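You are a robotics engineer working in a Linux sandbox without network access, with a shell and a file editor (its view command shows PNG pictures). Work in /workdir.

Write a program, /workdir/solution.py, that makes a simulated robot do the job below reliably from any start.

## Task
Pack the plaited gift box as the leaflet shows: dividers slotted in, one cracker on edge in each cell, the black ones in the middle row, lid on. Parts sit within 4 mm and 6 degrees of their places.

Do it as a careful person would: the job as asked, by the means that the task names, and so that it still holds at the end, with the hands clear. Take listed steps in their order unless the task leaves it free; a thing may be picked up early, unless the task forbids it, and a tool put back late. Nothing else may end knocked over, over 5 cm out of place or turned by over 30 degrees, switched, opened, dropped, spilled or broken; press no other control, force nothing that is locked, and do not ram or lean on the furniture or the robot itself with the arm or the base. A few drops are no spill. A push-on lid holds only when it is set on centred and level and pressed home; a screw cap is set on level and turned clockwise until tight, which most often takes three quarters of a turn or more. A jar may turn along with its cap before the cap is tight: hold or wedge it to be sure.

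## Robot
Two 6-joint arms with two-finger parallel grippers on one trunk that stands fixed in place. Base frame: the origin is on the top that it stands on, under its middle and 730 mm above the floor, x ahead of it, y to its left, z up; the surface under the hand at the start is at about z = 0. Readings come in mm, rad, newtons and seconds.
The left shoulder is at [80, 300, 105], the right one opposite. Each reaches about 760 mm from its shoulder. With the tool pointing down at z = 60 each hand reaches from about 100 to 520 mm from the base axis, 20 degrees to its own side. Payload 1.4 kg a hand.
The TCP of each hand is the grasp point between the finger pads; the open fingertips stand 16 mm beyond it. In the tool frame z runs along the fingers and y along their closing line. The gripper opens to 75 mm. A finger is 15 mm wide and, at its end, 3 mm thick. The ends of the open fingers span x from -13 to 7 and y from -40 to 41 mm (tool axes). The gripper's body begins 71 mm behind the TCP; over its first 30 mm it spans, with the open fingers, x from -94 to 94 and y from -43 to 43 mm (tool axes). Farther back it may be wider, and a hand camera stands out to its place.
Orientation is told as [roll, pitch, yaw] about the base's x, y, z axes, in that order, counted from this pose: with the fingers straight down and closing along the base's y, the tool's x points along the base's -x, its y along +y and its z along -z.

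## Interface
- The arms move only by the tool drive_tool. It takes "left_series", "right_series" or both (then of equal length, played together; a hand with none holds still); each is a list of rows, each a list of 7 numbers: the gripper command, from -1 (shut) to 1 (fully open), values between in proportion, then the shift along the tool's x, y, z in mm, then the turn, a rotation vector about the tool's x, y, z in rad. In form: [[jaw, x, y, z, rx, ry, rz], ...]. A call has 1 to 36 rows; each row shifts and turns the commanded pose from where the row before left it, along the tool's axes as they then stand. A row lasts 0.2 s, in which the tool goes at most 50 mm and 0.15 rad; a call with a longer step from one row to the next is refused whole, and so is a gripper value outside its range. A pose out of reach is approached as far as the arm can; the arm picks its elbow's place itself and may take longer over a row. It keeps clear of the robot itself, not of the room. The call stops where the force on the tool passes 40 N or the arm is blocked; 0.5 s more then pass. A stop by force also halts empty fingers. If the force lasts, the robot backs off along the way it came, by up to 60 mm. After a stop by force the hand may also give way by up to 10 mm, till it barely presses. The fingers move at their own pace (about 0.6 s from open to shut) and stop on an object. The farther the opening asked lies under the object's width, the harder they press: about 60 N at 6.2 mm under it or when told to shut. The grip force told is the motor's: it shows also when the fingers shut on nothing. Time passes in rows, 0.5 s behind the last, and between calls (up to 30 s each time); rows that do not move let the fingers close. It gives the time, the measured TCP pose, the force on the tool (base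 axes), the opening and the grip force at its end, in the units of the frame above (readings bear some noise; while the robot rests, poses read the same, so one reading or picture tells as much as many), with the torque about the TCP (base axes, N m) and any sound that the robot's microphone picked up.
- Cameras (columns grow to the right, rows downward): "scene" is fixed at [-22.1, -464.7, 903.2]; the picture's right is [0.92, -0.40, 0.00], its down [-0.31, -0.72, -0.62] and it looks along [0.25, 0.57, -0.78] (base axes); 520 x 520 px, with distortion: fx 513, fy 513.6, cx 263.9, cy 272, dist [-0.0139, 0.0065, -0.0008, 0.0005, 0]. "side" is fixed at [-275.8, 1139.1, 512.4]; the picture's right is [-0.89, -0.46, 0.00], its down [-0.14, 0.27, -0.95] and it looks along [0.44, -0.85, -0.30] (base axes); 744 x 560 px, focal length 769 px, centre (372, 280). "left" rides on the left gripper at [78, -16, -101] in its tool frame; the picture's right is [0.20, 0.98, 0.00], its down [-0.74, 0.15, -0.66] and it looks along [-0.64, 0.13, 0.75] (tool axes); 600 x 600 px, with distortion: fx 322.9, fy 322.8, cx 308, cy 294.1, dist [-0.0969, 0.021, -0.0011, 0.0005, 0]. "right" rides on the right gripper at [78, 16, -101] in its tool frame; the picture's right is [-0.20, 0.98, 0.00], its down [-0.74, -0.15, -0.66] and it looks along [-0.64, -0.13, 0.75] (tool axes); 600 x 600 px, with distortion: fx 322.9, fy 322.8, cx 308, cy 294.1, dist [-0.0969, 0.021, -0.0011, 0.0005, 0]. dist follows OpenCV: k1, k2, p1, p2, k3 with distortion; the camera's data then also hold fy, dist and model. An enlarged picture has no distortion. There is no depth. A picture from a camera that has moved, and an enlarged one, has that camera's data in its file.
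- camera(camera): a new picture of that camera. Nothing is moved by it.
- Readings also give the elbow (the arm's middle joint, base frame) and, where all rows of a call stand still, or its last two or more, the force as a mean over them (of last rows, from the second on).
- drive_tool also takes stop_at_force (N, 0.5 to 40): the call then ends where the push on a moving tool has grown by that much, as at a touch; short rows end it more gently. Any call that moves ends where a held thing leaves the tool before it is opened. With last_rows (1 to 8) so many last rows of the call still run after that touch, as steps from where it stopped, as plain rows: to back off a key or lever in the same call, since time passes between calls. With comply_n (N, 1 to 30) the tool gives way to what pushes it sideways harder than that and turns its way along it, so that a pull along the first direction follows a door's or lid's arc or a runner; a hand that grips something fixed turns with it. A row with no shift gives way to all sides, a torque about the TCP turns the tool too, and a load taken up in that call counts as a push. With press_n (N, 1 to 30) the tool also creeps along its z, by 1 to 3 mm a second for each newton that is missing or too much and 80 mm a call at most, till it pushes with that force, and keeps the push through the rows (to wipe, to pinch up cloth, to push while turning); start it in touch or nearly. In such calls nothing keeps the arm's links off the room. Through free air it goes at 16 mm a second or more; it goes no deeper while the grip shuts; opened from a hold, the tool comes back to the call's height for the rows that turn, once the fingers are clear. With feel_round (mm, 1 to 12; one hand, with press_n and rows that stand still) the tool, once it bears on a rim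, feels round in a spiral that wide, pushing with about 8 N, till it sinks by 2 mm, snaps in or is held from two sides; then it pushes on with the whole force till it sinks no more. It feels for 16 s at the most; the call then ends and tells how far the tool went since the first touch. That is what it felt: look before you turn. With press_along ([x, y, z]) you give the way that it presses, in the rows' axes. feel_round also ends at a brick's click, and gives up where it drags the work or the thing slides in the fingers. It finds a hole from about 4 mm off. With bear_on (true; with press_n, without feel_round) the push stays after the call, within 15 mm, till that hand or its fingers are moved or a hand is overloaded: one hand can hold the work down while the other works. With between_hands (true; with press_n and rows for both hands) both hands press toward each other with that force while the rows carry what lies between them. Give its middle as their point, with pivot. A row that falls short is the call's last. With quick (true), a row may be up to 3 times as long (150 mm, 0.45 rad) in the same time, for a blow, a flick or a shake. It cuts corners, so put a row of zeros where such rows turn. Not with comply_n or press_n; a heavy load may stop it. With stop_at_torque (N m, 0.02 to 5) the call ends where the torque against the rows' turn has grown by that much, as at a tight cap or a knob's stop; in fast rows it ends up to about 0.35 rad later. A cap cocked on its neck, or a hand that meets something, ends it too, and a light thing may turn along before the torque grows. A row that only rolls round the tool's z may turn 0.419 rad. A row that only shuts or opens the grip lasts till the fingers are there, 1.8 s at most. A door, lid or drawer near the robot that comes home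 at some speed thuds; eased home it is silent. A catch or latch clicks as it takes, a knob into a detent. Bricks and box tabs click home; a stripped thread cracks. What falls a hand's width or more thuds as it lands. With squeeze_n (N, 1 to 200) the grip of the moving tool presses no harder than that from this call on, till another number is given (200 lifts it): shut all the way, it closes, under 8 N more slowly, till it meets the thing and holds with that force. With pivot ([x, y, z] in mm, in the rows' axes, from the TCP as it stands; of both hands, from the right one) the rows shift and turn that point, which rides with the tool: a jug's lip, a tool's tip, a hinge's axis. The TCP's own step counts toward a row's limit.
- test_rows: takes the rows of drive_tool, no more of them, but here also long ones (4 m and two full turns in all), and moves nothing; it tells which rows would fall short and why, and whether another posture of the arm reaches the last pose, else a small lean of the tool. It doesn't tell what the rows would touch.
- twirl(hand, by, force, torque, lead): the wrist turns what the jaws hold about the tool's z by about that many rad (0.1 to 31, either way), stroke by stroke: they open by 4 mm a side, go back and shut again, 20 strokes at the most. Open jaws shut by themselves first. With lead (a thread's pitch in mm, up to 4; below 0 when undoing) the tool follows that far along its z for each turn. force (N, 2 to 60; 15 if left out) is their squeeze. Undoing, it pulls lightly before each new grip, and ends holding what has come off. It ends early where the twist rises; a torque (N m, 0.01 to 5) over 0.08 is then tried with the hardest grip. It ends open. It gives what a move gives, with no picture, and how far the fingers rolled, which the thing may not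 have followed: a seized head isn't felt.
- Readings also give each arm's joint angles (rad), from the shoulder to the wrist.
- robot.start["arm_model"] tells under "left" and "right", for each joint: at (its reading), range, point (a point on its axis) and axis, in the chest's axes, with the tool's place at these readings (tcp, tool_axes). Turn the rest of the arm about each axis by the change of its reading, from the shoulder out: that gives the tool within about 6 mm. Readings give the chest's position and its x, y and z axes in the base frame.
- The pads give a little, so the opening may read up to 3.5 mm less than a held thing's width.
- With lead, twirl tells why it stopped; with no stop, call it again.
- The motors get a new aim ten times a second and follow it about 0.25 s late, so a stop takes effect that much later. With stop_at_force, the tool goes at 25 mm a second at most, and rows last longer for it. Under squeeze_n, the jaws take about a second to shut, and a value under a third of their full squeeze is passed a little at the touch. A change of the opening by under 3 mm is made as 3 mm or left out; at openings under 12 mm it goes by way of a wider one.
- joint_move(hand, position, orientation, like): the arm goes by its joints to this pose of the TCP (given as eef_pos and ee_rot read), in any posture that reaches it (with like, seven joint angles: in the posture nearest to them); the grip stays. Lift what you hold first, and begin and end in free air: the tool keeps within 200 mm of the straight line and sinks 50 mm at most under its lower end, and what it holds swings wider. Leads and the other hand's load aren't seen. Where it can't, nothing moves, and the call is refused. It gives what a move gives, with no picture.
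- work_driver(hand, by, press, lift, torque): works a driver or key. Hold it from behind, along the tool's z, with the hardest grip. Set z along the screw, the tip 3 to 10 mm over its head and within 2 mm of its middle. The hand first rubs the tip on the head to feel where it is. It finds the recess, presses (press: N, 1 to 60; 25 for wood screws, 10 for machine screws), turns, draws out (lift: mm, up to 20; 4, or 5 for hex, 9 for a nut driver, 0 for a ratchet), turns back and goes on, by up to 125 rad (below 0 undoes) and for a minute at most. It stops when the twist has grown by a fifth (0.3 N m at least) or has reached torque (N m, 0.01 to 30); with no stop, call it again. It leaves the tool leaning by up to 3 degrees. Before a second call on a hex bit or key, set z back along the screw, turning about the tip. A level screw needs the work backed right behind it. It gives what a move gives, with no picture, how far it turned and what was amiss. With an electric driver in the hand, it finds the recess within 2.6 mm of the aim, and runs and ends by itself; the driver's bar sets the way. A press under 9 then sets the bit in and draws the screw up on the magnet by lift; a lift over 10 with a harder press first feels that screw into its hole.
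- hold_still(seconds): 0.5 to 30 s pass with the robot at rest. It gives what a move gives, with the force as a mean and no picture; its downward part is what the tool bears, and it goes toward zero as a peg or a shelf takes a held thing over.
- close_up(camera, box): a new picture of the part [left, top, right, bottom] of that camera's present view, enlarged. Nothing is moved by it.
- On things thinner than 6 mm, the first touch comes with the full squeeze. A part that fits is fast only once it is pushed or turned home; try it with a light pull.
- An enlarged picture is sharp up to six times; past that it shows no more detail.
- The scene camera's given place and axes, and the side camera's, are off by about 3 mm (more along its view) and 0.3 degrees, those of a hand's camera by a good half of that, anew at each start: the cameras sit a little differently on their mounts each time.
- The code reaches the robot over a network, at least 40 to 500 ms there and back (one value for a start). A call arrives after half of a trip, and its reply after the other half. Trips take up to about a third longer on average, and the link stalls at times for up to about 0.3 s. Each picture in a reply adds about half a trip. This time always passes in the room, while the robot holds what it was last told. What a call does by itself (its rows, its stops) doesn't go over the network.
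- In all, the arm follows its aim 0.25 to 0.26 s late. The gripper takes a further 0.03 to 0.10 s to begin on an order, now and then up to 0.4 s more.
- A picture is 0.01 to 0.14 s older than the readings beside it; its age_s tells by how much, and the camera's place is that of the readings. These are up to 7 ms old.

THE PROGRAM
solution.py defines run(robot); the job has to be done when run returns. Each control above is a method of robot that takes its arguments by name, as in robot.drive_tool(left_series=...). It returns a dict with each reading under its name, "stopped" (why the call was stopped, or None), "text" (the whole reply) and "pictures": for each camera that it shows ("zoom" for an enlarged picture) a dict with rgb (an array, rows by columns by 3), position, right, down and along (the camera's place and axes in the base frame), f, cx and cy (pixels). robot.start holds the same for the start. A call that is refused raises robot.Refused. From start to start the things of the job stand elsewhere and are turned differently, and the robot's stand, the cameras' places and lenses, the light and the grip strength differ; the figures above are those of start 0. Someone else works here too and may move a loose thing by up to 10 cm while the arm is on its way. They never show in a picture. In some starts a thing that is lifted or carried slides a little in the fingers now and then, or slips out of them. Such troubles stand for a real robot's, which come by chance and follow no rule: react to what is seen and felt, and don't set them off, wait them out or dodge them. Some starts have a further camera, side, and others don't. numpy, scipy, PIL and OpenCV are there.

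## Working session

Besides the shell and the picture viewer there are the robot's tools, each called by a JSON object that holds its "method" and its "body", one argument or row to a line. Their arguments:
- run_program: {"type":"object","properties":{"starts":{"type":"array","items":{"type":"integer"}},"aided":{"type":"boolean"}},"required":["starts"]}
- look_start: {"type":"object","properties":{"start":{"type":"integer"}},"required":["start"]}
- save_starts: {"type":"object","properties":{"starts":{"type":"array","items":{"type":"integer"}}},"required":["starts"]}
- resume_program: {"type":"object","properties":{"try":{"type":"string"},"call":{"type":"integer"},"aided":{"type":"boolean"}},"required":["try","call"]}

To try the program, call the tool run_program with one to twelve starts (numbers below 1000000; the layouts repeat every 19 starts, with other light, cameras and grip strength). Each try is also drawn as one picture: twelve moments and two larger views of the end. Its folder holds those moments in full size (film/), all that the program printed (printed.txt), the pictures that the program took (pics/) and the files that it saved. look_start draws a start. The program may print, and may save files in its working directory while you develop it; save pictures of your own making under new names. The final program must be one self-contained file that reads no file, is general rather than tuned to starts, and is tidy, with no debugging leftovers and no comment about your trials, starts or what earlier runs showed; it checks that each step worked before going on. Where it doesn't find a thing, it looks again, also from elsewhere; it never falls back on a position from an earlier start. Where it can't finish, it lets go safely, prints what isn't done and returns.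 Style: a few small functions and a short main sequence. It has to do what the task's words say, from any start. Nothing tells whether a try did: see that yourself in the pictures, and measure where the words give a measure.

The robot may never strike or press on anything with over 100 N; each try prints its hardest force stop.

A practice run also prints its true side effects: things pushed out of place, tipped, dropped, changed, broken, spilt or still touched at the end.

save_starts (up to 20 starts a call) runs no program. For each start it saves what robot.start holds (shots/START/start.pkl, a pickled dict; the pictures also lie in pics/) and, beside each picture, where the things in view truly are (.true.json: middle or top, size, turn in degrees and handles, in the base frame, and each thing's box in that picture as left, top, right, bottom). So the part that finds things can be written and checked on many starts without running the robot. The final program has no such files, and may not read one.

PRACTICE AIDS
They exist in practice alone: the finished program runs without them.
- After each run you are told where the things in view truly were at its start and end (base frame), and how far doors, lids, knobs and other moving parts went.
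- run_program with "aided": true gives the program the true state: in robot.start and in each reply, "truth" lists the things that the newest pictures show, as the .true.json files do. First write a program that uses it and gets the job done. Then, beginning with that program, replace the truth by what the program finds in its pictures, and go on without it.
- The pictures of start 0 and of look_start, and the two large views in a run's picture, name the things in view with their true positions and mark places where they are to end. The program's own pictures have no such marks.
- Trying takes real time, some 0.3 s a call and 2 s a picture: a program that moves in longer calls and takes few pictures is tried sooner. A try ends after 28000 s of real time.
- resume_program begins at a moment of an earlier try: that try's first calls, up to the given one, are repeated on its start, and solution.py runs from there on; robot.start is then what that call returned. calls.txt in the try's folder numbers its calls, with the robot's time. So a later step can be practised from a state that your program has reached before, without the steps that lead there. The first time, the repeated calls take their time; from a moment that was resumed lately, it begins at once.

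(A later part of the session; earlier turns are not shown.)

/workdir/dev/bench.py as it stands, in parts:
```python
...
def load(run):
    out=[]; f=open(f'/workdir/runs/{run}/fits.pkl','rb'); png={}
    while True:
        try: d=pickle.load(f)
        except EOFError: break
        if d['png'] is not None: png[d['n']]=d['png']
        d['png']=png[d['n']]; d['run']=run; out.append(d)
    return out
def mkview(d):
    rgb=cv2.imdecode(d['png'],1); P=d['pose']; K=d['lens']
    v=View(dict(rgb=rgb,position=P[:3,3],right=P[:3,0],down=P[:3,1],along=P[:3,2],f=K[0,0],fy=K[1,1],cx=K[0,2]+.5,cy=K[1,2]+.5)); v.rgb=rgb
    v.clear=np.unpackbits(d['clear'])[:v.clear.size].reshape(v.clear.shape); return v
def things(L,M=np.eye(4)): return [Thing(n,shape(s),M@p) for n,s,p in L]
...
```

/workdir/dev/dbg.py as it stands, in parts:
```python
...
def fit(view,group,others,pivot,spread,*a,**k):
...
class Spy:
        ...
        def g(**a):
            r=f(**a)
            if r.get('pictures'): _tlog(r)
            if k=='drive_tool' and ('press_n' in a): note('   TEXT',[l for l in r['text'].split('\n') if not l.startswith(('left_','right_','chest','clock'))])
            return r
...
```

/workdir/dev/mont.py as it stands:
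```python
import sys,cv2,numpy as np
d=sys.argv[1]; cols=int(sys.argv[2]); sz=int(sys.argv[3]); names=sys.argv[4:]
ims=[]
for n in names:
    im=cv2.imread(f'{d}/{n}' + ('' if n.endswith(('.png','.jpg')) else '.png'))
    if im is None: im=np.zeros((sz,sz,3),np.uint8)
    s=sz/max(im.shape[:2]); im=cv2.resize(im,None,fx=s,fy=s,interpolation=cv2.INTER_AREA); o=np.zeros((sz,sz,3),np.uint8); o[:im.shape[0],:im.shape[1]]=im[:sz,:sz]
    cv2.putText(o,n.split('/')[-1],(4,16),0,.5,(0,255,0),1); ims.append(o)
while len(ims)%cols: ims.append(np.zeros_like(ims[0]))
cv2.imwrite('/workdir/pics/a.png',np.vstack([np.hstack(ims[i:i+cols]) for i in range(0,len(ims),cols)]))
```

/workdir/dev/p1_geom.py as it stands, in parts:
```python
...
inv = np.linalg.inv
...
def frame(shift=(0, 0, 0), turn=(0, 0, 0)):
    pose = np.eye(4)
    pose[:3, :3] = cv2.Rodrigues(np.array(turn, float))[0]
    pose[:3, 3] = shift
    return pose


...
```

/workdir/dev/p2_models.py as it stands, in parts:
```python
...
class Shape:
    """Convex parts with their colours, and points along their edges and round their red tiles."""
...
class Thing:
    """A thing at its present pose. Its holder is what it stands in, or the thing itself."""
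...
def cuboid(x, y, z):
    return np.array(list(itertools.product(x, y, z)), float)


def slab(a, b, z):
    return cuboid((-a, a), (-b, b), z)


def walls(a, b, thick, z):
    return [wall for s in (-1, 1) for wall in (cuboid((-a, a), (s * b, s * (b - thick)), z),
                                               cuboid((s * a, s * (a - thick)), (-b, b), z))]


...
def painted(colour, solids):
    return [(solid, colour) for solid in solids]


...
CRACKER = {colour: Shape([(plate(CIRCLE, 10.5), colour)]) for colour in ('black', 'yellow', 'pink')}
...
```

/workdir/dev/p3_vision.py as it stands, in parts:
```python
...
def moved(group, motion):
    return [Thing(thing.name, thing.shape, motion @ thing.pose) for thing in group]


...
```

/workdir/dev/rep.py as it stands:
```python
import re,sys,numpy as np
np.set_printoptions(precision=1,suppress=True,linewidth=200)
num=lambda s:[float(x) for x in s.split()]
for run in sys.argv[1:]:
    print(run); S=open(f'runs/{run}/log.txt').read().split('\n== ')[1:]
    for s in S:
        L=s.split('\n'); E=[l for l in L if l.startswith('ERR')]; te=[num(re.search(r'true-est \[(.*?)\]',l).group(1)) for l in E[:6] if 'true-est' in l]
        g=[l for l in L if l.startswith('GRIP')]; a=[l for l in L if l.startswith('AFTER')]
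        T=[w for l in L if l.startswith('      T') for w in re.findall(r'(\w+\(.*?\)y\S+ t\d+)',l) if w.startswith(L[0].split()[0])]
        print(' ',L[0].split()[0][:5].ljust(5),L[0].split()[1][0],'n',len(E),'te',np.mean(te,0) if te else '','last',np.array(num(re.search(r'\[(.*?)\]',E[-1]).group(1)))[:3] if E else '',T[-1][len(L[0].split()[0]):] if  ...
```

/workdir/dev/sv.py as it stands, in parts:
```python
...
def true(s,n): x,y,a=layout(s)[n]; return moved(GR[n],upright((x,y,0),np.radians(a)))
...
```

```bash
cd /workdir; python3 dev/rep.py 025_start{1,4,9} | cut -c1-130; echo; grep -n 'GRIP' -A12 runs/025_start0/log.txt | head -30| cut -c1-200; for s in 5 7; do grep -B14 'TROUBLE.*Slip' runs/025_start$s/log.txt | cut -c1-220; done
```

```text
025_start1
  long  l n 11 te [0.5 0.  0.2] last [-0.4  0.4  0.8] (17,-1,32)y-90 t0 
  long  l n 11 te [ 0.1 -0.5  0.6] last [ 1.1  0.3 -0.1] (-17,-2,32)y-90 t0 
  short l n 19 te [-1.2  0.1  2.7] last [-0.2 -0.1 -2.1] (-1,-1,32)y0 t0 
  black l n 14 te [-0.5 -0.3 -0.1] last [-0.1  0.8 -0.1] (1,38,43)y-90 t90 
  black r n 14 te [-0.9 -0.1  0. ] last [0.3 0.7 0.5] (1,-41,43)y-90 t90 
  yello l n 14 te [ 0.1 -1.  -0.8] last [0.1 1.7 3. ] (36,39,43)y-90 t90 
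  yello r n 14 te [-0.2 -0.5 -0.1] last [0.3 0.1 0.4] (33,-41,43)y-90 t90 
  pink  l n 14 te [ 0.7 -0.5  2.3] last [ 0.9 -0.9  0.2] (-36,38,43)y-89 t90 
  pink  l n 14 te [0.9 0.8 1.8] last [-1.  -0.4 -0.2] (-36,-41,43)y-90 t90 
  lid   l n 14 te [-0.5  0.1 -0.3] last [1.7 0.5 1.4] (0,-2,78)y-90 t0 
025_start4
  long  l n 11 te [ 0.6 -0.1 -1.6] last [-0.8 -0.1  2.9] (17,-1,32)y-90 t0 
  long  l n 11 te [ 0.5 -0.3 -0.3] last [-0.2  0.6  1.1] (-17,-1,32)y-90 t0 
  short l n 11 te [-0.3 -0.2  2.4] last [ 0.2  0.5 -1.2] (0,-1,32)y0 t0 
  black r n 14 te [-0.6  1.1 -1.4] last [-0.2  1.1  0.8] (2,42,43)y-90 t90 
  black r n 14 te [-0.4  0.6  0.2] last [-0.1 -0.7  0.1] (0,-41,43)y90 t90 
  yello l n 14 te [-0.  -0.6 -0.4] last [ 0.3 -0.   1.7] (35,39,43)y-90 t90 
  yello r n 14 te [ 1.4 -0.4 -1.1] last [-0.6 -1.3  0.5] (36,-40,43)y90 t90 
  pink  l n 22 te [ 3.1 -0.1  2.2] last [-0.4  0.5  1. ] (-35,39,44)y-90 t90 
  pink  r n 14 te [-2.   1.8  3.3] last [-4.2 -0.9  0.1] (-36,-36,43)y-90 t90 
  lid   r n 14 te [ 0.9 -0.  -0.5] last [0.5 0.3 2. ] (0,-2,78)y-90 t0 
025_start9
  long  l n 11 te [ 0.7  0.1 -1. ] last [ 0.2 -0.3  2.2] (17,-2,32)y-90 t0 
  long  l n 11 te [ 0.6 -0.2 -0.1] last [-0.6  0.2  0.4] (-17,0,32)y-90 t0 
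  short l n 11 te [-0.5 -0.1  1.7] last [ 0.3 -0.3 -1.6] (1,-1,32)y0 t0 
  black l n 14 te [ 0.3 -0.3  0.7] last [ 1.1 -0.2  2.5] (1,37,43)y-90 t90 
  black r n 14 te [-0.4  0.2  0.5] last [-0.3 -0.5 -0. ] (2,-42,43)y90 t90 
  yello r n 14 te [0.4 0.  0.6] last [ 1.3 -0.   0.7] (34,39,43)y-90 t90 
  yello r n 14 te [ 2.5 -0.1 -0.9] last [0.6 0.2 1.3] (37,-37,43)y90 t90 
  pink  r n 14 te [0.8 0.7 1.3] last [-0.1  0.8 -0.7] (-34,38,44)y-91 t90 
  pink  r n 14 te [4.9 0.1 2.1] last [-0.  -0.4 -0.4] (-34,-35,43)y89 t90 
  lid   r n 14 te [ 0.5 -0.3 -1.1] last [-0.1  0.2  2.2] (1,-2,78)y-90 t0 

36:GRIP [-0.1 -0.1 -1.9 -0.   0.1  0. ] mount [ 0.   1.8 -0.2] 7
37-  l t77 n1 sum [0. 0. 0.] at [454.5 283.   47.7] F [1.0, 0.0, 2.7] op 2.2 59.8  
38-  l t78 n5 sum [ -5.9   2.  -34.4] at [454.4 283.2  75.3] F [-0.8, -0.5, -0.4] op 2.2 59.7  
39-  l t85 n28 sum [ 109.6 -102.   -67.2] at [311.8  85.9 141.1] F [-0.5, 0.5, -0.2] op 2.0 59.6  
40-      T cooling(-107,-201,17)y-60 t0
41-   fit 009 box            sc 0.45 n 1023 d [ 3.2 -0.8  3.7] [ 2.4 -0.8  0.3]
42-   fit 009 long           sc 0.39 n 93 d [-0.5  0.6  0.5] [ 0.  -0.3 -0. ]
43-  l t87 n3 sum [ 5.3  7.1 10.2] at [311.   84.2 133.3] F [0.7, -0.2, 0.8] op 2.0 60.0  
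44-   fit 010 box            sc 0.51 n 1073 d [-0.1 -0.4 -0.1] [ 0.5 -0.1  0.2]
45-   fit 010 long           sc 0.38 n 91 d [ 1.5  0.3 -0.9] [-0.  -0.6 -0. ]
46-ERR 77 [-0.3  2.4  2.7 -0.2  0.5 -0.6] true-est [-1.9 -0.9 -4.2] y-1 t1
47-  l t88 n2 sum [1.7 2.8 9.3] at [314.1  83.8 125.3] F [-0.4, -0.3, 0.8] op 2.0 60.4  
48-   fit 011 box            sc 0.51 n 1064 d [ 1.1  0.8 -0.3] [ 0.1 -0.   0.1]
  r t413 n1 sum [3.5 0.  6.9] at [ 309.7 -314.2   83.3] F [0.6, -0.5, 0.7] op 42.8 0.1  
   fing 169 sc 0.23 [-0.1  0.4  0.2]
   fit 169 stand          sc 0.37 n 525 d [ 0.2 -1.1 -0.1] [-0.1  0.1 -0.2]
  r t414 n1 sum [ 2.9 -1.2  6.9] at [ 311.6 -315.6   76.5] F [-0.3, -0.4, 0.4] op 42.8 0.1  
   fing 170 sc 0.23 [0.  0.4 0. ]
   fit 170 stand          sc 0.36 n 506 d [ 0.  -0.5 -0.5] [ 0.2 -0.   0. ]
  r t415 n1 sum [0.8 1.2 6.6] at [ 310.5 -314.8   69.4] F [1.2, 0.1, 0.2] op 42.8 0.0  
   fing 171 sc 0.23 [ 0.1  0.4 -0.1]
   fit 171 stand          sc 0.35 n 494 d [0.1 0.4 0. ] [-0.  -0.   0.1]
GRIP [ 0.8  0.   0.5 -0.1  0.1  0. ] mount [-0.3  0.1  0.2] 41
  r t416 n1 sum [0. 0. 0.] at [ 310.2 -315.3   68.2] F [-0.2, 0.2, 0.1] op 26.9 0.0  
  r t417 n1 sum [0. 0. 0.] at [ 310.1 -315.2   67.7] F [0.4, 1.0, -0.5] op 22.9 5.5  
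  r t419 n5 sum [ -7.   -0.5 -34.3] at [ 309.5 -314.5   99.1] F [1.1, 0.0, -0.1] op 21.8 0.0 stopped in row 5 (right hand): the held thing left the tool; the commanded pose is now the measured one 
      T pink(-91,-212,39)y-95 t90 yellow(21,-224,38)y-95 t90
TROUBLE yellow Slipped() [('yellow fried cracker', [325.0, -41.0, 43.0], -90.0, 90), ('yellow fried cracker', [311.0, -304.0, 38.0], -95.0, 90)]
   fing 101 sc 0.28 [1.1 0.7 1.5]
   fit 101 stand          sc 0.29 n 565 d [-1.  -0.5  0.1] [ 0.1 -0.2  0.1]
  r t292 n1 sum [ 2.3 -2.4  7.6] at [ 272.9 -286.7   73.1] F [0.3, 0.3, -0.3] op 43.0 0.0  
   fing 102 sc 0.28 [1.1 0.8 0.9]
   fit 102 stand          sc 0.28 n 552 d [-0.9 -0.7 -0.3] [ 0.  -0.2  0. ]
  r t293 n1 sum [-0.  -1.2  3.5] at [ 272.  -287.9   70. ] F [0.4, 0.1, -0.1] op 43.0 0.0  
   fing 103 sc 0.27 [1.2 0.8 0.7]
   fit 103 stand          sc 0.27 n 528 d [ 0.6 -0.1 -0.1] [-0.1 -0.1 -0.4]
GRIP [ 0.6 -0.8 -0.2 -0.  -0.1 -0.3] mount [0.8 0.7 1.5] 7
  r t295 n1 sum [0. 0. 0.] at [ 271.7 -287.2   69.8] F [-0.1, 0.7, -0.1] op 26.9 0.0  
  r t296 n1 sum [0. 0. 0.] at [ 272.3 -287.5   69.8] F [-1.4, -0.8, 0.5] op 22.8 4.7  
  r t297 n5 sum [ -8.9  -0.2 -33.9] at [ 271.5 -288.4  103.8] F [-0.3, -0.2, -0.4] op 22.8 4.5  
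  r t299 n23 sum [-66.3 105.9 -52.5] at [ 270.8 -275.6  159. ] F [-1.8, -0.1, -1.8] op 22.0 0.1 stopped in row 5 (right hand): the held thing left the tool; the commanded pose is now the measured one 
      T pink(-58,-246,39)y-57 t96 yellow(37,-183,39)y-57 t90
TROUBLE black Slipped() [('black fried cracker', [288.0, -40.0, 43.0], -90.0, 90), ('black fried cracker', [264.0, -301.0, 49.0], -59.0, 151)]
```

```bash
cd /workdir; sed -n '48,200p' runs/025_start0/log.txt | grep -v '   fit' | cut -c1-170 | head -60; grep -A400 'TROUBLE black' runs/025_start7/log.txt | grep '^== \|TROUBLE\|GRIP\|      T' | cut -c1-170 | tail -22
```

```text
ERR 70 [-1.   0.5  1.1 -0.1  0.4 -0.2] true-est [-2.2 -1.  -4.6] y0 t0
  l t90 n2 sum [2.  0.8 6.7] at [312.7  83.1 118. ] F [-0.1, 0.4, 0.7] op 2.0 59.8  
ERR 64 [ 0.  -0.1 -0.7 -0.  -0.1 -0.2] true-est [-2.1 -0.4 -3.8] y0 t0
  l t91 n1 sum [0.8 0.1 4.2] at [313.3  84.7 113. ] F [-1.4, 1.4, -0.7] op 2.0 60.5  
ERR 59 [ 0.9  0.  -0.6  0.1 -0.3  0.2] true-est [-1.8 -0.5 -3.9] y0 t0
  l t92 n1 sum [-0.   0.2  3.5] at [313.2  84.3 109. ] F [0.5, -0.3, 1.1] op 2.0 59.5  
ERR 55 [ 0.8 -0.2 -0.1 -0.1 -0.2  0.1] true-est [-1.8 -0.4 -4.4] y0 t0
  l t93 n1 sum [0.  0.1 4. ] at [314.3  83.8 105.6] F [0.5, -0.8, 0.7] op 2.0 60.2  
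ERR 51 [-0.  -1.3  0.9 -0.2  0.2  0.1] true-est [-2.1 -0.3 -4.4] y0 t0
  l t95 n1 sum [ 0.8 -0.9  4.8] at [314.6  83.9 104.9] F [-0.3, 2.0, 5.0] op 2.0 59.7  
ERR 47 [-0.1 -1.5  4.1 -0.4  0.4  0. ] true-est [-2.1 -1.2 -3.6] y0 t1
  l t97 n6 sum [ -5.   -2.3 -25.4] at [312.7  85.4 123.6] F [0.2, -0.6, -0.7] op 2.0 60.1  
ERR 77 [ 1.8  0.8 -8.1  0.2 -0.4 -0. ] true-est [-1.8 -1.2 -3.4] y0 t1
  l t98 n1 sum [-1.7  0.6 -0.7] at [313.6  83.9 125.9] F [-0.7, -0.5, -0.3] op 2.0 59.6  
ERR 70 [ 0.7 -0.5  1.8  0.1 -0.3 -0.1] true-est [-2.7 -1.  -4.2] y0 t0
  l t100 n2 sum [ 0.9 -0.2  7.8] at [313.3  83.3 119.1] F [-0.7, -0.5, 1.1] op 2.0 59.5  
ERR 64 [-0.1  0.2  0.8  0.3 -0.1 -0.1] true-est [-1.9 -0.6 -4.3] y0 t0
  l t101 n2 sum [1.2 0.2 5.7] at [313.   82.3 111.8] F [0.7, 0.5, 0.7] op 2.0 60.1  
ERR 59 [-3.4  0.9 -1.4  0.3  0.3  0.3] true-est [-0.8 -0.3 -4.1] y0 t0
  l t102 n1 sum [3.5 0.8 1.9] at [311.8  84.3 108.4] F [-0.1, -1.4, 0.3] op 2.0 59.6  
ERR 55 [-0.5  2.4 -0.3  0.3  0.2 -0.2] true-est [-1.6 -0.8 -4.2] y-1 t0
  l t103 n1 sum [1.1 2.3 3.4] at [313.   84.7 104.8] F [0.2, -0.6, 1.1] op 2.0 60.0  
ERR 51 [ 0.5  0.3  0.3 -0.4 -0.1 -0.2] true-est [-1.5 -1.  -3.8] y-1 t1
  l t105 n1 sum [0.3 0.8 4.3] at [312.8  84.8 105. ] F [-0.4, 0.6, 2.7] op 2.0 60.4  
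ERR 47 [ 0.5  0.5  4.3 -0.3 -0.  -0. ] true-est [-1.6 -1.1 -3.8] y0 t1
  l t107 n6 sum [ -5.   -0.5 -25.2] at [314.7  83.8 126.6] F [-2.6, 0.3, -1.8] op 2.0 59.9  
ERR 77 [-0.5 -1.7 -5.  -0.4 -0.1  0.1] true-est [-1.5 -0.9 -3.5] y0 t0
  l t108 n1 sum [ 1.  -1.3  2. ] at [313.7  82.2 125.6] F [1.1, -0.4, 0.2] op 2.0 60.0  
ERR 70 [ 0.4 -0.9  1.8  0.2  0.1 -0.1] true-est [-2.5 -0.5 -4.3] y0 t0
  l t110 n2 sum [ 1.  -0.7  7.8] at [314.1  84.6 118.4] F [0.4, -0.9, 0.4] op 2.0 60.3  
ERR 64 [ 0.8 -0.5 -0.   0.5  0.   0. ] true-est [-1.9 -0.9 -3.5] y0 t0
  l t111 n2 sum [ 0.  -0.6  5.1] at [313.3  83.9 112.2] F [0.2, -0.3, 0.8] op 2.0 60.2  
ERR 59 [ 0.2  0.1 -0.9  0.2 -0.1  0.1] true-est [-2.2 -0.6 -3.6] y0 t0
  l t112 n1 sum [0.4 0.2 3.1] at [313.2  84.1 108.7] F [0.6, -0.5, -0.5] op 2.0 60.0  
ERR 55 [ 0.1  0.4 -0.1  0.2 -0.   0.1] true-est [-2.1 -0.8 -4.4] y0 t0
  l t114 n1 sum [0.6 0.5 3.8] at [313.2  84.2 104.9] F [0.6, 0.3, 0.3] op 2.0 59.9  
ERR 51 [ 0.   0.   0.3 -0.3  0.4  0.3] true-est [-2.2 -0.6 -3.8] y0 t0
  l t115 n1 sum [0.5 0.5 4.2] at [313.8  84.8 104.6] F [-0.2, 0.4, 1.5] op 2.0 59.9  
ERR 47 [ 0.5 -0.6  4.  -0.5  0.2  0.1] true-est [-2.6 -1.1 -4.5] y0 t1
  l t117 n6 sum [ -5.4  -1.4 -25.5] at [313.5  83.1 127.7] F [-2.1, 1.0, 0.2] op 2.0 59.6  
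ERR 77 [-0.7 -0.6 -3.9 -0.2 -0.2 -0.1] true-est [-2.3 -0.9 -3.6] y0 t0
  l t118 n1 sum [ 1.5 -0.3  3. ] at [313.6  84.  125.1] F [1.0, -1.0, 0.5] op 2.0 60.6  
ERR 70 [-0.1  0.1  0.4 -0.1 -0.3 -0.1] true-est [-1.9 -0.6 -3.9] y0 t0
  l t120 n2 sum [1.4 0.4 6.3] at [312.2  83.7 117.4] F [0.2, -0.1, -0.2] op 2.0 60.2  
ERR 64 [-0.5  1.3 -0.8  0.2 -0.3 -0.2] true-est [-2.5 -0.8 -4.7] y-1 t0
  l t121 n1 sum [1.4 1.4 4. ] at [313.5  83.3 114.5] F [-0.7, 0.1, 0.1] op 2.0 59.6  
ERR 59 [-0.7  0.4  1.6  0.1 -0.1 -0.3] true-est [-2.3 -0.8 -4.1] y-1 t0
  l t122 n2 sum [1.8 0.5 5.4] at [313.4  84.6 108.4] F [0.7, -0.1, 0.1] op 2.0 60.1  
ERR 55 [ 0.9 -0.7 -0.9  0.2  0.   0.2] true-est [-2.  -0.7 -4.6] y0 t0
  l t124 n1 sum [-0.4 -0.6  3.2] at [313.9  83.6 104.8] F [0.5, -1.0, 0.3] op 2.0 60.4  
ERR 51 [ 0.6 -1.  -0.3  0.1  0.2  0.4] true-est [-2.7 -0.4 -4.2] y0 t0
  l t125 n1 sum [-0.1 -0.8  3.8] at [314.4  84.7 104.2] F [0.4, 0.3, 1.8] op 2.0 59.7  
ERR 47 [ 1.8 -1.2  3.  -0.3  0.2  0.2] true-est [-3.  -0.3 -3.6] y0 t0
TROUBLE long Trouble('it does not go in') [('long cream divider', [309.0, 69.0, 78.0], 90.0, 0), ('long cream divider', [487.0, 290.0, 27.0], -95.0, 0)]
  l t130 n65 sum [-147.9 1167.3  120.8] at [409.8 192.  260.7] F [0.2, -0.1, -0.9] op 0.0 43.4 stopped in row 22 (left hand): the held thing left the tool; the commanded 
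  r t136 n28 sum [-1.7 -0.3  0.5] at [-412.  -730.8  195.3] F [1.1, 1.8, -1.1] op 75.0 0.0  
      T long(167,71,2)y172 t90 box(0,-1,32)y-90 t0
      T yellow(35,-41,44)y90 t90
      T long(17,-1,32)y-91 t0 long(-18,-1,32)y-90 t0 short(0,-1,32)y-1 t0 black(-1,40,44)y-91 t90 yellow(34,39,44)y-91 t90 yellow(35,-41,44)y89 t90 box(0,0,32)y-91 t0
      T long(18,-1,32)y-91 t0 long(-18,-1,32)y-91 t0
      T black(0,40,44)y-91 t90 yellow(36,-41,44)y89 t90
      T pink(-33,45,43)y-90 t90
== pink right [ 0.2  0.  -1. ] [ 227.6 -322.6   38.5]
      T pink(-58,-246,39)y-57 t97
      T pink(-58,-246,38)y-57 t97
      T pink(-58,-246,39)y-57 t97
GRIP [-5.3  4.5 -8.4 -5.6 -1.3  1.7] mount [0.8 0.8 0.9] 42
TROUBLE Trouble('the hand does not get there')
== pink right [ 0.2  0.  -1. ] [ 227.6 -322.6   38.5]
      T pink(-64,-247,39)y-57 t97 cooling(-16,-215,17)y-57 t0
      T cooling(-15,-215,17)y-57 t0
      T pink(-64,-247,39)y-57 t98
      T pink(-64,-248,39)y-57 t98
      T pink(-64,-248,39)y-57 t97 cooling(-16,-215,17)y-57 t0
GRIP [-4.4  4.5 -8.6 -5.4 -0.4  1.6] mount [0.8 0.7 1.1] 52
TROUBLE Trouble('the hand does not get there')
== pink right [ 0.2  0.  -1. ] [ 227.6 -322.6   38.5]
      T pink(-69,-250,39)y-57 t97 cooling(-21,-218,17)y-57 t0
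      T pink(-69,-250,39)y-57 t98
```

View /workdir/runs/025_start7/film.png

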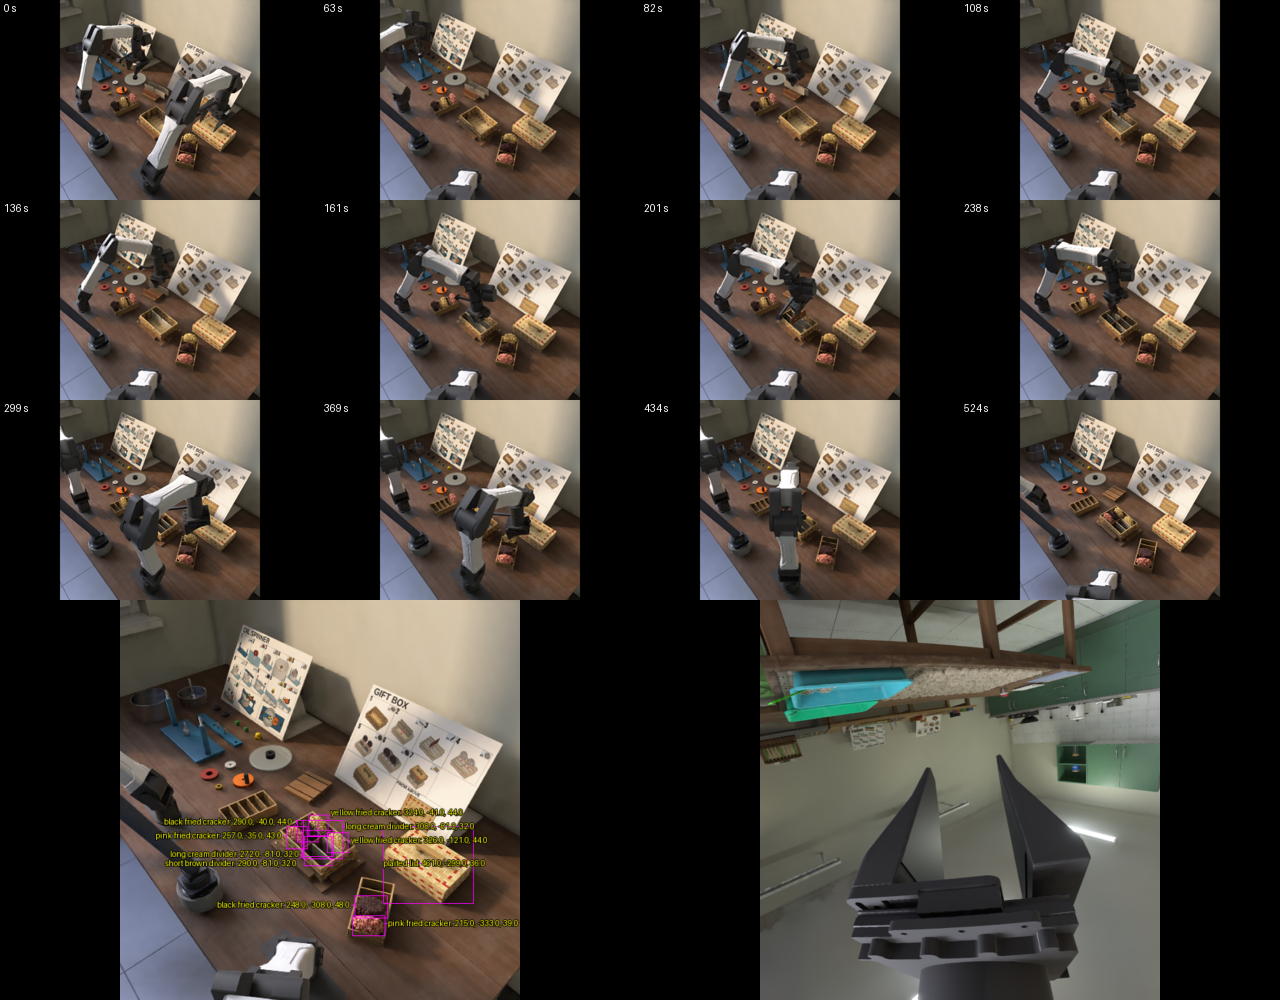

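```bash
cd /workdir; for s in 9 4; do awk '/^== pink/{n++} n==2&&/^== lid/{exit} n==2' runs/025_start$s/log.txt | grep -v 'fing\|^  [lr] t' | sed -n '/GRIP/,$p' | awk '/fit.*(short|long|box) /{b=$2" "$5" "$7; next} /fit/{sub(/ *fit [0-9]+ [a-z]+ +/,""); p=$0; next} {print substr($0,1,90), "|", b, p; b="";p=""}' | cut -c1-170; done
```

```text
GRIP [-0.  -0.4 -0.1 -0.  -0.4 -0.2] mount [-0.6 -1.4 -0.8] 40 |  
ERR 72 [ 2.3 -0.8  1.9  0.5  0.6  0.4] true-est [ 1.9 -0.3  1.1] y0 t90 | 187 0.39 1186 sc 0.15 n 67 d [1.3 0.1 1.2] [ 0.  -0.3 -0. ]
ERR 65 [ 0.6 -1.1  0.5  0.2 -0.   0.1] true-est [ 2.6 -0.   0.5] y0 t89 | 188 0.37 1110 sc 0.14 n 76 d [1.7 0.1 1.9] [ 0.  -0.4 -0. ]
ERR 59 [-3.6 -0.7 -1.4  0.3  0.4  0.1] true-est [5.8 0.6 2.5] y0 t89 | 189 0.37 1076 sc 0.26 n 62 d [-3.4 -0.1 -1.8] [-0.   0.5  0. ]
ERR 54 [-2.5 -0.8  0.5  0.1  0.3 -0.6] true-est [ 6.6 -0.2  2.5] y-1 t89 | 190 0.35 1144 sc 0.28 n 63 d [-0.3  0.3 -0.2] [ 0.   0.3 -0. ]
ERR 50 [ 1.  -0.3 -0.1 -0.1 -0.3 -0.1] true-est [6.2 0.2 3.1] y0 t89 | 191 0.35 1100 sc 0.22 n 73 d [-0.8 -0.3 -0.3] [-0.   0.2  0. ]
ERR 46 [ 0.1  0.5  0.2  0.1 -0.2  0.1] true-est [6.1 0.4 2.8] y0 t89 | 192 0.35 1108 sc 0.16 n 62 d [0.8 0.2 0.4] [ 0.  -0.1  0. ]
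ERR 42 [ 0.7  0.1  0.5 -0.1 -0.3  0.1] true-est [ 5.5 -0.2  2.5] y0 t89 | 193 0.35 1088 sc 0.18 n 62 d [1.3 0.3 0.7] [ 0.  -0.2  0. ]
ERR 38 [ 0.5  0.6  0.8 -0.2 -0.   0.2] true-est [5.7 0.3 2.2] y0 t89 | 194 0.35 1090 sc 0.20 n 56 d [2.4 0.5 1.2] [ 0.  -0.4 -0. ]
ERR 34 [ 0.3  0.8 -0.4 -0.1  0.   0. ] true-est [5.8 0.1 2.4] y0 t89 | 195 0.35 1083 sc 0.12 n 61 d [-0.   0.3 -0. ] [0. 0. 0.]
ERR 27 [ 0.9 -0.6 27.2 -0.2 -0.   0. ] true-est [6.2 0.5 2.8] y0 t89 | 196 0.35 1080 sc 0.13 n 69 d [0.2 0.2 0.1] [ 0.  -0.1 -0. ]
ERR 18 [-0.7 -0.4 18.  -0.1  0.  -0.1] true-est [5.8 0.4 3. ] y0 t89 | 197 0.35 1020 sc 0.14 n 63 d [0.2 0.1 0.1] [ 0. -0.  0.]
ERR 11 [-1.3  0.3 11.1 -0.2  0.6 -0. ] true-est [6.4 0.6 3. ] y0 t89 | 198 0.35 987 sc 0.22 n 44 d [ 0.2  0.8 -1. ] [ 0.  -0.1 -0. ]
      T short(1,-1,32)y-1 t1 |  
ERR 5 [ 0.3 -0.1  4.9 -0.1  0.1  0.1] true-est [ 5.9 -0.   3.1] y0 t89 | 199 0.35 979 sc 0.22 n 48 d [ 0.1  0.4 -0.6] [ 0. -0. -0.]
      T pink(-34,-35,45)y90 t89 |  
ERR -1 [-0.  -0.4 -0.4 -0.2  0.1  0. ] true-est [6.2 0.3 2.4] y0 t89 | 200 0.35 984 sc 0.17 n 49 d [ 0.4  0.4 -0.3] [ 0.  -0.1 -0. ]
      T pink(-34,-35,43)y89 t90 |  
AFTER 0.25 [-0.2  0.7 -0.2 -0.8 -0.   0.1] true-est [ 6.3 -0.8  0.2] y-1 t90 | 201 0.32 1187 sc 0.25 n 79 d [-0.2  0.7 -0.2] [-0.8 -0.   0.1]
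GRIP [ 0.2  0.4  0.2  0.1  0.1 -0.1] mount [-0.9 -0.1 -0.2] 31 |  
      T cooling(11,-231,17)y-71 t0 |  
ERR 72 [-1.1  0.8  3.5  0.8 -0.1 -0.3] true-est [-0.   2.3  2.5] y0 t92 | 194 0.38 1134 sc 0.17 n 69 d [ 1.8  0.3 -0.5] [ 0.  -0.2  0. ]
ERR 65 [ 3.1  0.7 -4.2 -0.5 -0.7 -0.3] true-est [-1.2  1.4  3.2] y0 t91 | 195 0.38 1072 sc 0.30 n 63 d [ 1.4  0.5 -0.5] [ 0.  -0.3  0. ]
ERR 59 [ 2.7  2.7 -2.6 -0.7 -0.4  0.1] true-est [-3.9  1.4  4.6] y0 t91 | 196 0.39 1104 sc 0.32 n 48 d [ 3.1 -0.5 -1.4] [-0.  -0.8 -0. ]
ERR 54 [ 0.4 -2.6 -0.9  0.2  0.1  0.1] true-est [-3.6  2.7  3.8] y0 t92 | 197 0.38 1122 sc 0.14 n 70 d [0.3 0.4 0.4] [ 0.  -0.1  0. ]
ERR 50 [-2.8 -0.9  4.   0.4  0.6  0.1] true-est [-1.4  1.   3. ] y0 t92 | 198 0.37 1128 sc 0.25 n 64 d [-1.6  0.9  1.4] [0.  0.2 0. ]
ERR 46 [-0.  -0.7  1.3  0.1  0.1  0.1] true-est [-2.1  1.8  2.7] y0 t91 | 199 0.37 1085 sc 0.25 n 71 d [-1.4  0.8  1.7] [0.  0.2 0. ]
ERR 42 [-1.8  0.2  1.3  0.1  0.2  0.1] true-est [-0.4  0.9  1.7] y0 t91 | 200 0.36 1064 sc 0.29 n 66 d [-3.1  1.2  2.3] [0.  0.5 0. ]
ERR 38 [-0.4  1.3 -0.8 -0.1  0.1 -0.1] true-est [0.2 0.8 1.8] y0 t91 | 201 0.37 1042 sc 0.23 n 75 d [-2.3 -0.3  1.3] [-0.   0.5 -0. ]
ERR 34 [ 0.6  0.5 -1.  -0.1 -0.1 -0. ] true-est [-0.8  0.6  2. ] y0 t91 | 202 0.36 1029 sc 0.17 n 64 d [ 0.9 -0.  -0.6] [ 0.  -0.1 -0. ]
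ERR 27 [ 2.4  0.9 26.5 -0.2 -0.2 -0.1] true-est [-2.5  1.2  3.5] y0 t91 | 203 0.36 1035 sc 0.28 n 58 d [ 2.1 -0.3 -1.4] [-0.  -0.3 -0. ]
ERR 18 [ 0.6  1.4 18.6 -0.2  0.   0.2] true-est [-2.8 -0.3  3.4] y0 t91 | 204 0.36 1016 sc 0.31 n 65 d [ 2.  -0.2 -1.4] [ 0.  -0.2 -0. ]
ERR 11 [ 1.   1.5 10.9 -0.4  0.   0. ] true-est [-3.1 -0.4  3.1] y0 t91 | 205 0.35 1005 sc 0.32 n 55 d [ 2.4  0.  -1.4] [ 0.  -0.3 -0. ]
ERR 5 [-1.4 -1.4  6.4  0.4 -0.3  0. ] true-est [-1.7 -0.4  2.6] y0 t92 | 206 0.34 958 sc 0.28 n 56 d [ 1.4  0.4 -0.3] [ 0.  -0.2  0. ]
      T pink(-36,-37,45)y-90 t92 |  
ERR -1 [-4.2 -0.9  0.1  0.5  0.1  0. ] true-est [0.  0.  1.9] y0 t92 | 207 0.34 928 sc 0.17 n 66 d [0.3 0.3 0.6] [ 0. -0.  0.]
      T long(17,0,32)y-90 t0 long(-18,-1,32)y-90 t0 short(-1,0,32)y0 t0 black(0,41,44)y-89 |  
AFTER 0.27 [-1.1 -0.7  0.8 -0.  -0.  -0.2] true-est [-3.1  0.8 -0.8] y0 t90 | 208 0.30 1185 sc 0.27 n 81 d [-1.1 -0.7  0.8] [-0.  -0.  -0.2]
```

```bash
cd /workdir; python3 dev/mont.py runs/025_start9 4 480 v185.jpg v189.jpg v197.jpg v201.jpg v160.jpg v176.jpg v103.jpg v012.jpg
```

```text
(no output)
```

View /workdir/pics/a.png

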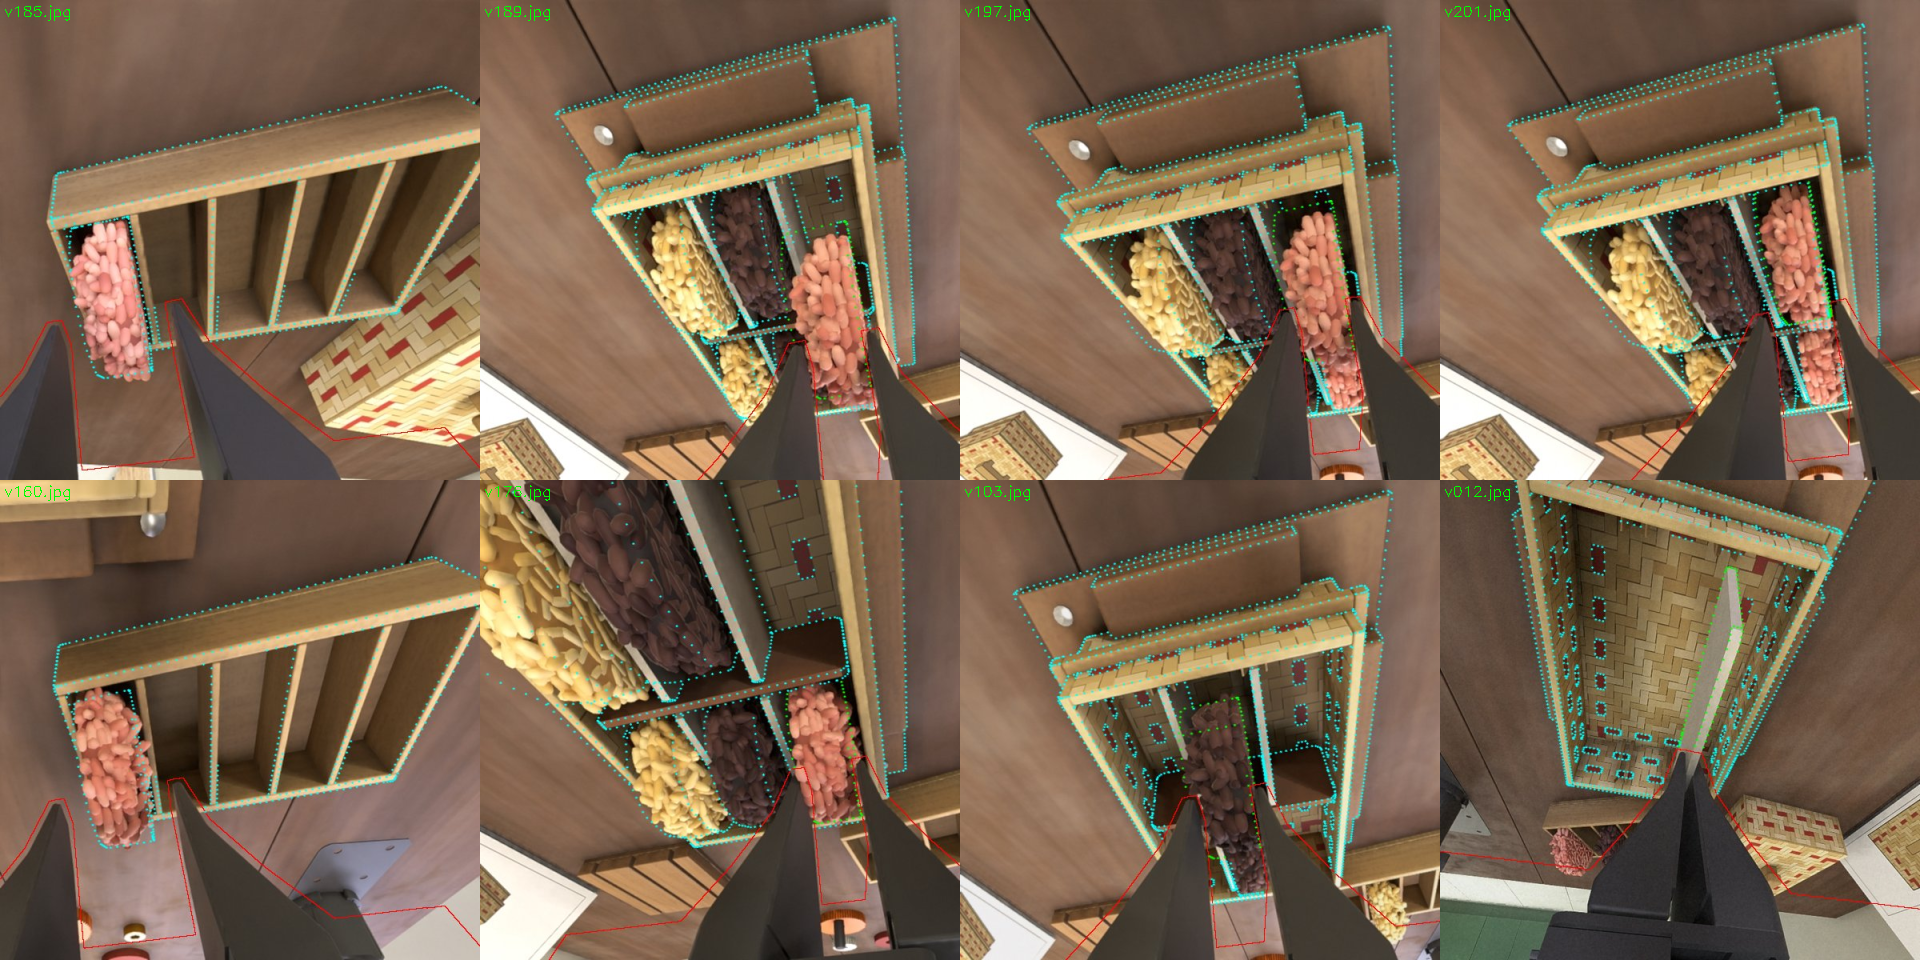

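```bash
cd /workdir/dev; cat > t19.py <<'E'
from bench import *
import multiprocessing as mp
cv2.setNumThreads(1)
kind=sys.argv[1]
def mk(p):
    if kind=='stand': return Shape(painted('straw', walls(p['a'], p['b'], p['t'], (0, p['h'])) + [slab(p['a']-1, p['b']-1, (0, 5))]
                      + [slab(p['a']-1, p['pt'], (0, p['ph'])) + (0, y*p['pitch']/2, 0) for y in (-3, -1, 1, 3)]))
    return Shape(painted('oak', [cuboid((-p['a'], p['a']), y, (0, p['h'])) * (1, s, 1) for y in ((p['w'], 38-p['w']), (38+p['w'], p['b'])) for s in (-1, 1)])
              + painted('shade', [slab(p['a']-1, p['w'], (0, p['h']-2)) + (0, y, 0) for y in (-38, 0, 38)]))
P=dict(a=40,b=71.5,t=3.5,h=34,pt=1.5,ph=34,pitch=28) if kind=='stand' else dict(a=50,b=55.5,h=17,w=2)
V=[]
for s in (1,4,5,9):
    D=load(f'025_start{s}'); B=[d for d in D if d['group'][0][0]==kind]
    for d in B[1::9] if kind=='stand' else B[1::5]:
        v=mkview(d); g=things(d['group'],d['M']); V.append([v,g[0].pose,moved(g[1:],inv(g[0].pose)),things(d['others'],d['M'])])
def one(a):
    i,p,pose,sp,tr=a; v,_,g,o=V[i]; g=moved(g,pose); M,sc=fit(v,[Thing(kind,mk(p),pose)]+[t for t in g if t.name not in CRACKER],o+[t for t in g if t.name in CRACKER],pose@frame((0,0,20)),sp,tries=tr); return sc,M@pose
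if __name__=='__main__':
    pool=mp.Pool(2); poses=[x[1] for x in V]; sp=np.array([1.5,1.5,1.5,.01,.01,.01]); print(len(V))
    for rnd in range(2):
        for k in P:
            vals=P[k]+np.array([-2,-1,0,1,2])*(.25 if k in('pt','pitch','w') else .6)/(1+rnd); S=[]
            for x in vals:
                R=pool.map(one,[(i,{**P,k:x},poses[i],sp,1) for i in range(len(V))]); S.append(np.mean([r[0] for r in R]))
            P[k]=float(vals[np.argmax(S)]); print(k,vals,np.array(S)*100,flush=True)
        poses=[r[1] for r in pool.map(one,[(i,P,poses[i],sp*2,2) for i in range(len(V))])]
    print(P)
E
export OMP_NUM_THREADS=1 OPENBLAS_NUM_THREADS=1; timeout 280 python3 t19.py stand; timeout 280 python3 t19.py block; grep -h -o '"name": "\(cooling stand\|slotted block\)"[^}]*' ../shots/*/pics/*.true.json | head -0; python3 - <<'E'
import json,glob
print({(t['name'],tuple(t['size'])) for f in glob.glob('/workdir/shots/*/pics/*.true.json') for t in json.load(open(f))['things'] if t['name'] in('cooling stand','slotted block')})
E
```

```text
21
a [38.8 39.4 40.  40.6 41.2] [40.45 42.62 42.79 39.83 37.28]
b [70.3 70.9 71.5 72.1 72.7] [36.47 39.81 42.79 44.07 43.41]
t [2.3 2.9 3.5 4.1 4.7] [41.9  42.98 44.07 44.8  44.27]
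h [32.8 33.4 34.  34.6 35.2] [40.8  43.16 44.8  45.12 43.78]
pt [1.   1.25 1.5  1.75 2.  ] [43.39 44.71 45.12 45.01 44.2 ]
ph [32.8 33.4 34.  34.6 35.2] [43.97 44.76 45.12 45.13 44.03]
pitch [27.5  27.75 28.   28.25 28.5 ] [44.61 45.27 45.13 43.59 41.84]
a [39.4 39.7 40.  40.3 40.6] [43.7  45.13 45.03 44.71 42.87]
b [71.5 71.8 72.1 72.4 72.7] [44.42 44.94 45.13 44.3  43.04]
t [3.5 3.8 4.1 4.4 4.7] [44.77 45.17 45.13 44.76 43.99]
h [34.  34.3 34.6 34.9 35.2] [43.98 44.76 45.17 45.   44.62]
pt [1.25 1.38 1.5  1.62 1.75] [44.91 45.09 45.17 45.04 44.96]
ph [34.  34.3 34.6 34.9 35.2] [45.02 45.16 45.17 44.97 44.53]
pitch [27.5  27.62 27.75 27.88 28.  ] [44.56 44.81 45.17 45.18 44.79]
{'a': 39.7, 'b': 72.1, 't': 3.8, 'h': 34.6, 'pt': 1.5, 'ph': 34.6, 'pitch': 27.875}
19
a [48.8 49.4 50.  50.6 51.2] [45.68 45.9  46.65 45.65 44.09]
b [54.3 54.9 55.5 56.1 56.7] [46.11 47.58 46.65 45.5  44.74]
h [15.8 16.4 17.  17.6 18.2] [48.73 48.47 47.58 45.95 43.71]
w [1.5  1.75 2.   2.25 2.5 ] [43.55 47.73 48.73 45.67 44.89]
a [49.4 49.7 50.  50.3 50.6] [49.69 49.71 49.44 48.87 47.79]
b [54.3 54.6 54.9 55.2 55.5] [47.69 48.86 49.71 49.22 48.05]
h [15.2 15.5 15.8 16.1 16.4] [49.49 49.66 49.71 49.68 49.32]
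w [1.75 1.88 2.   2.12 2.25] [48.43 49.37 49.71 47.83 46.33]
{'a': 49.7, 'b': 54.9, 'h': 15.8, 'w': 2.0}
{('cooling stand', (80.0, 144.0, 34.0)), ('slotted block', (100.0, 110.0, 17.0))}
```

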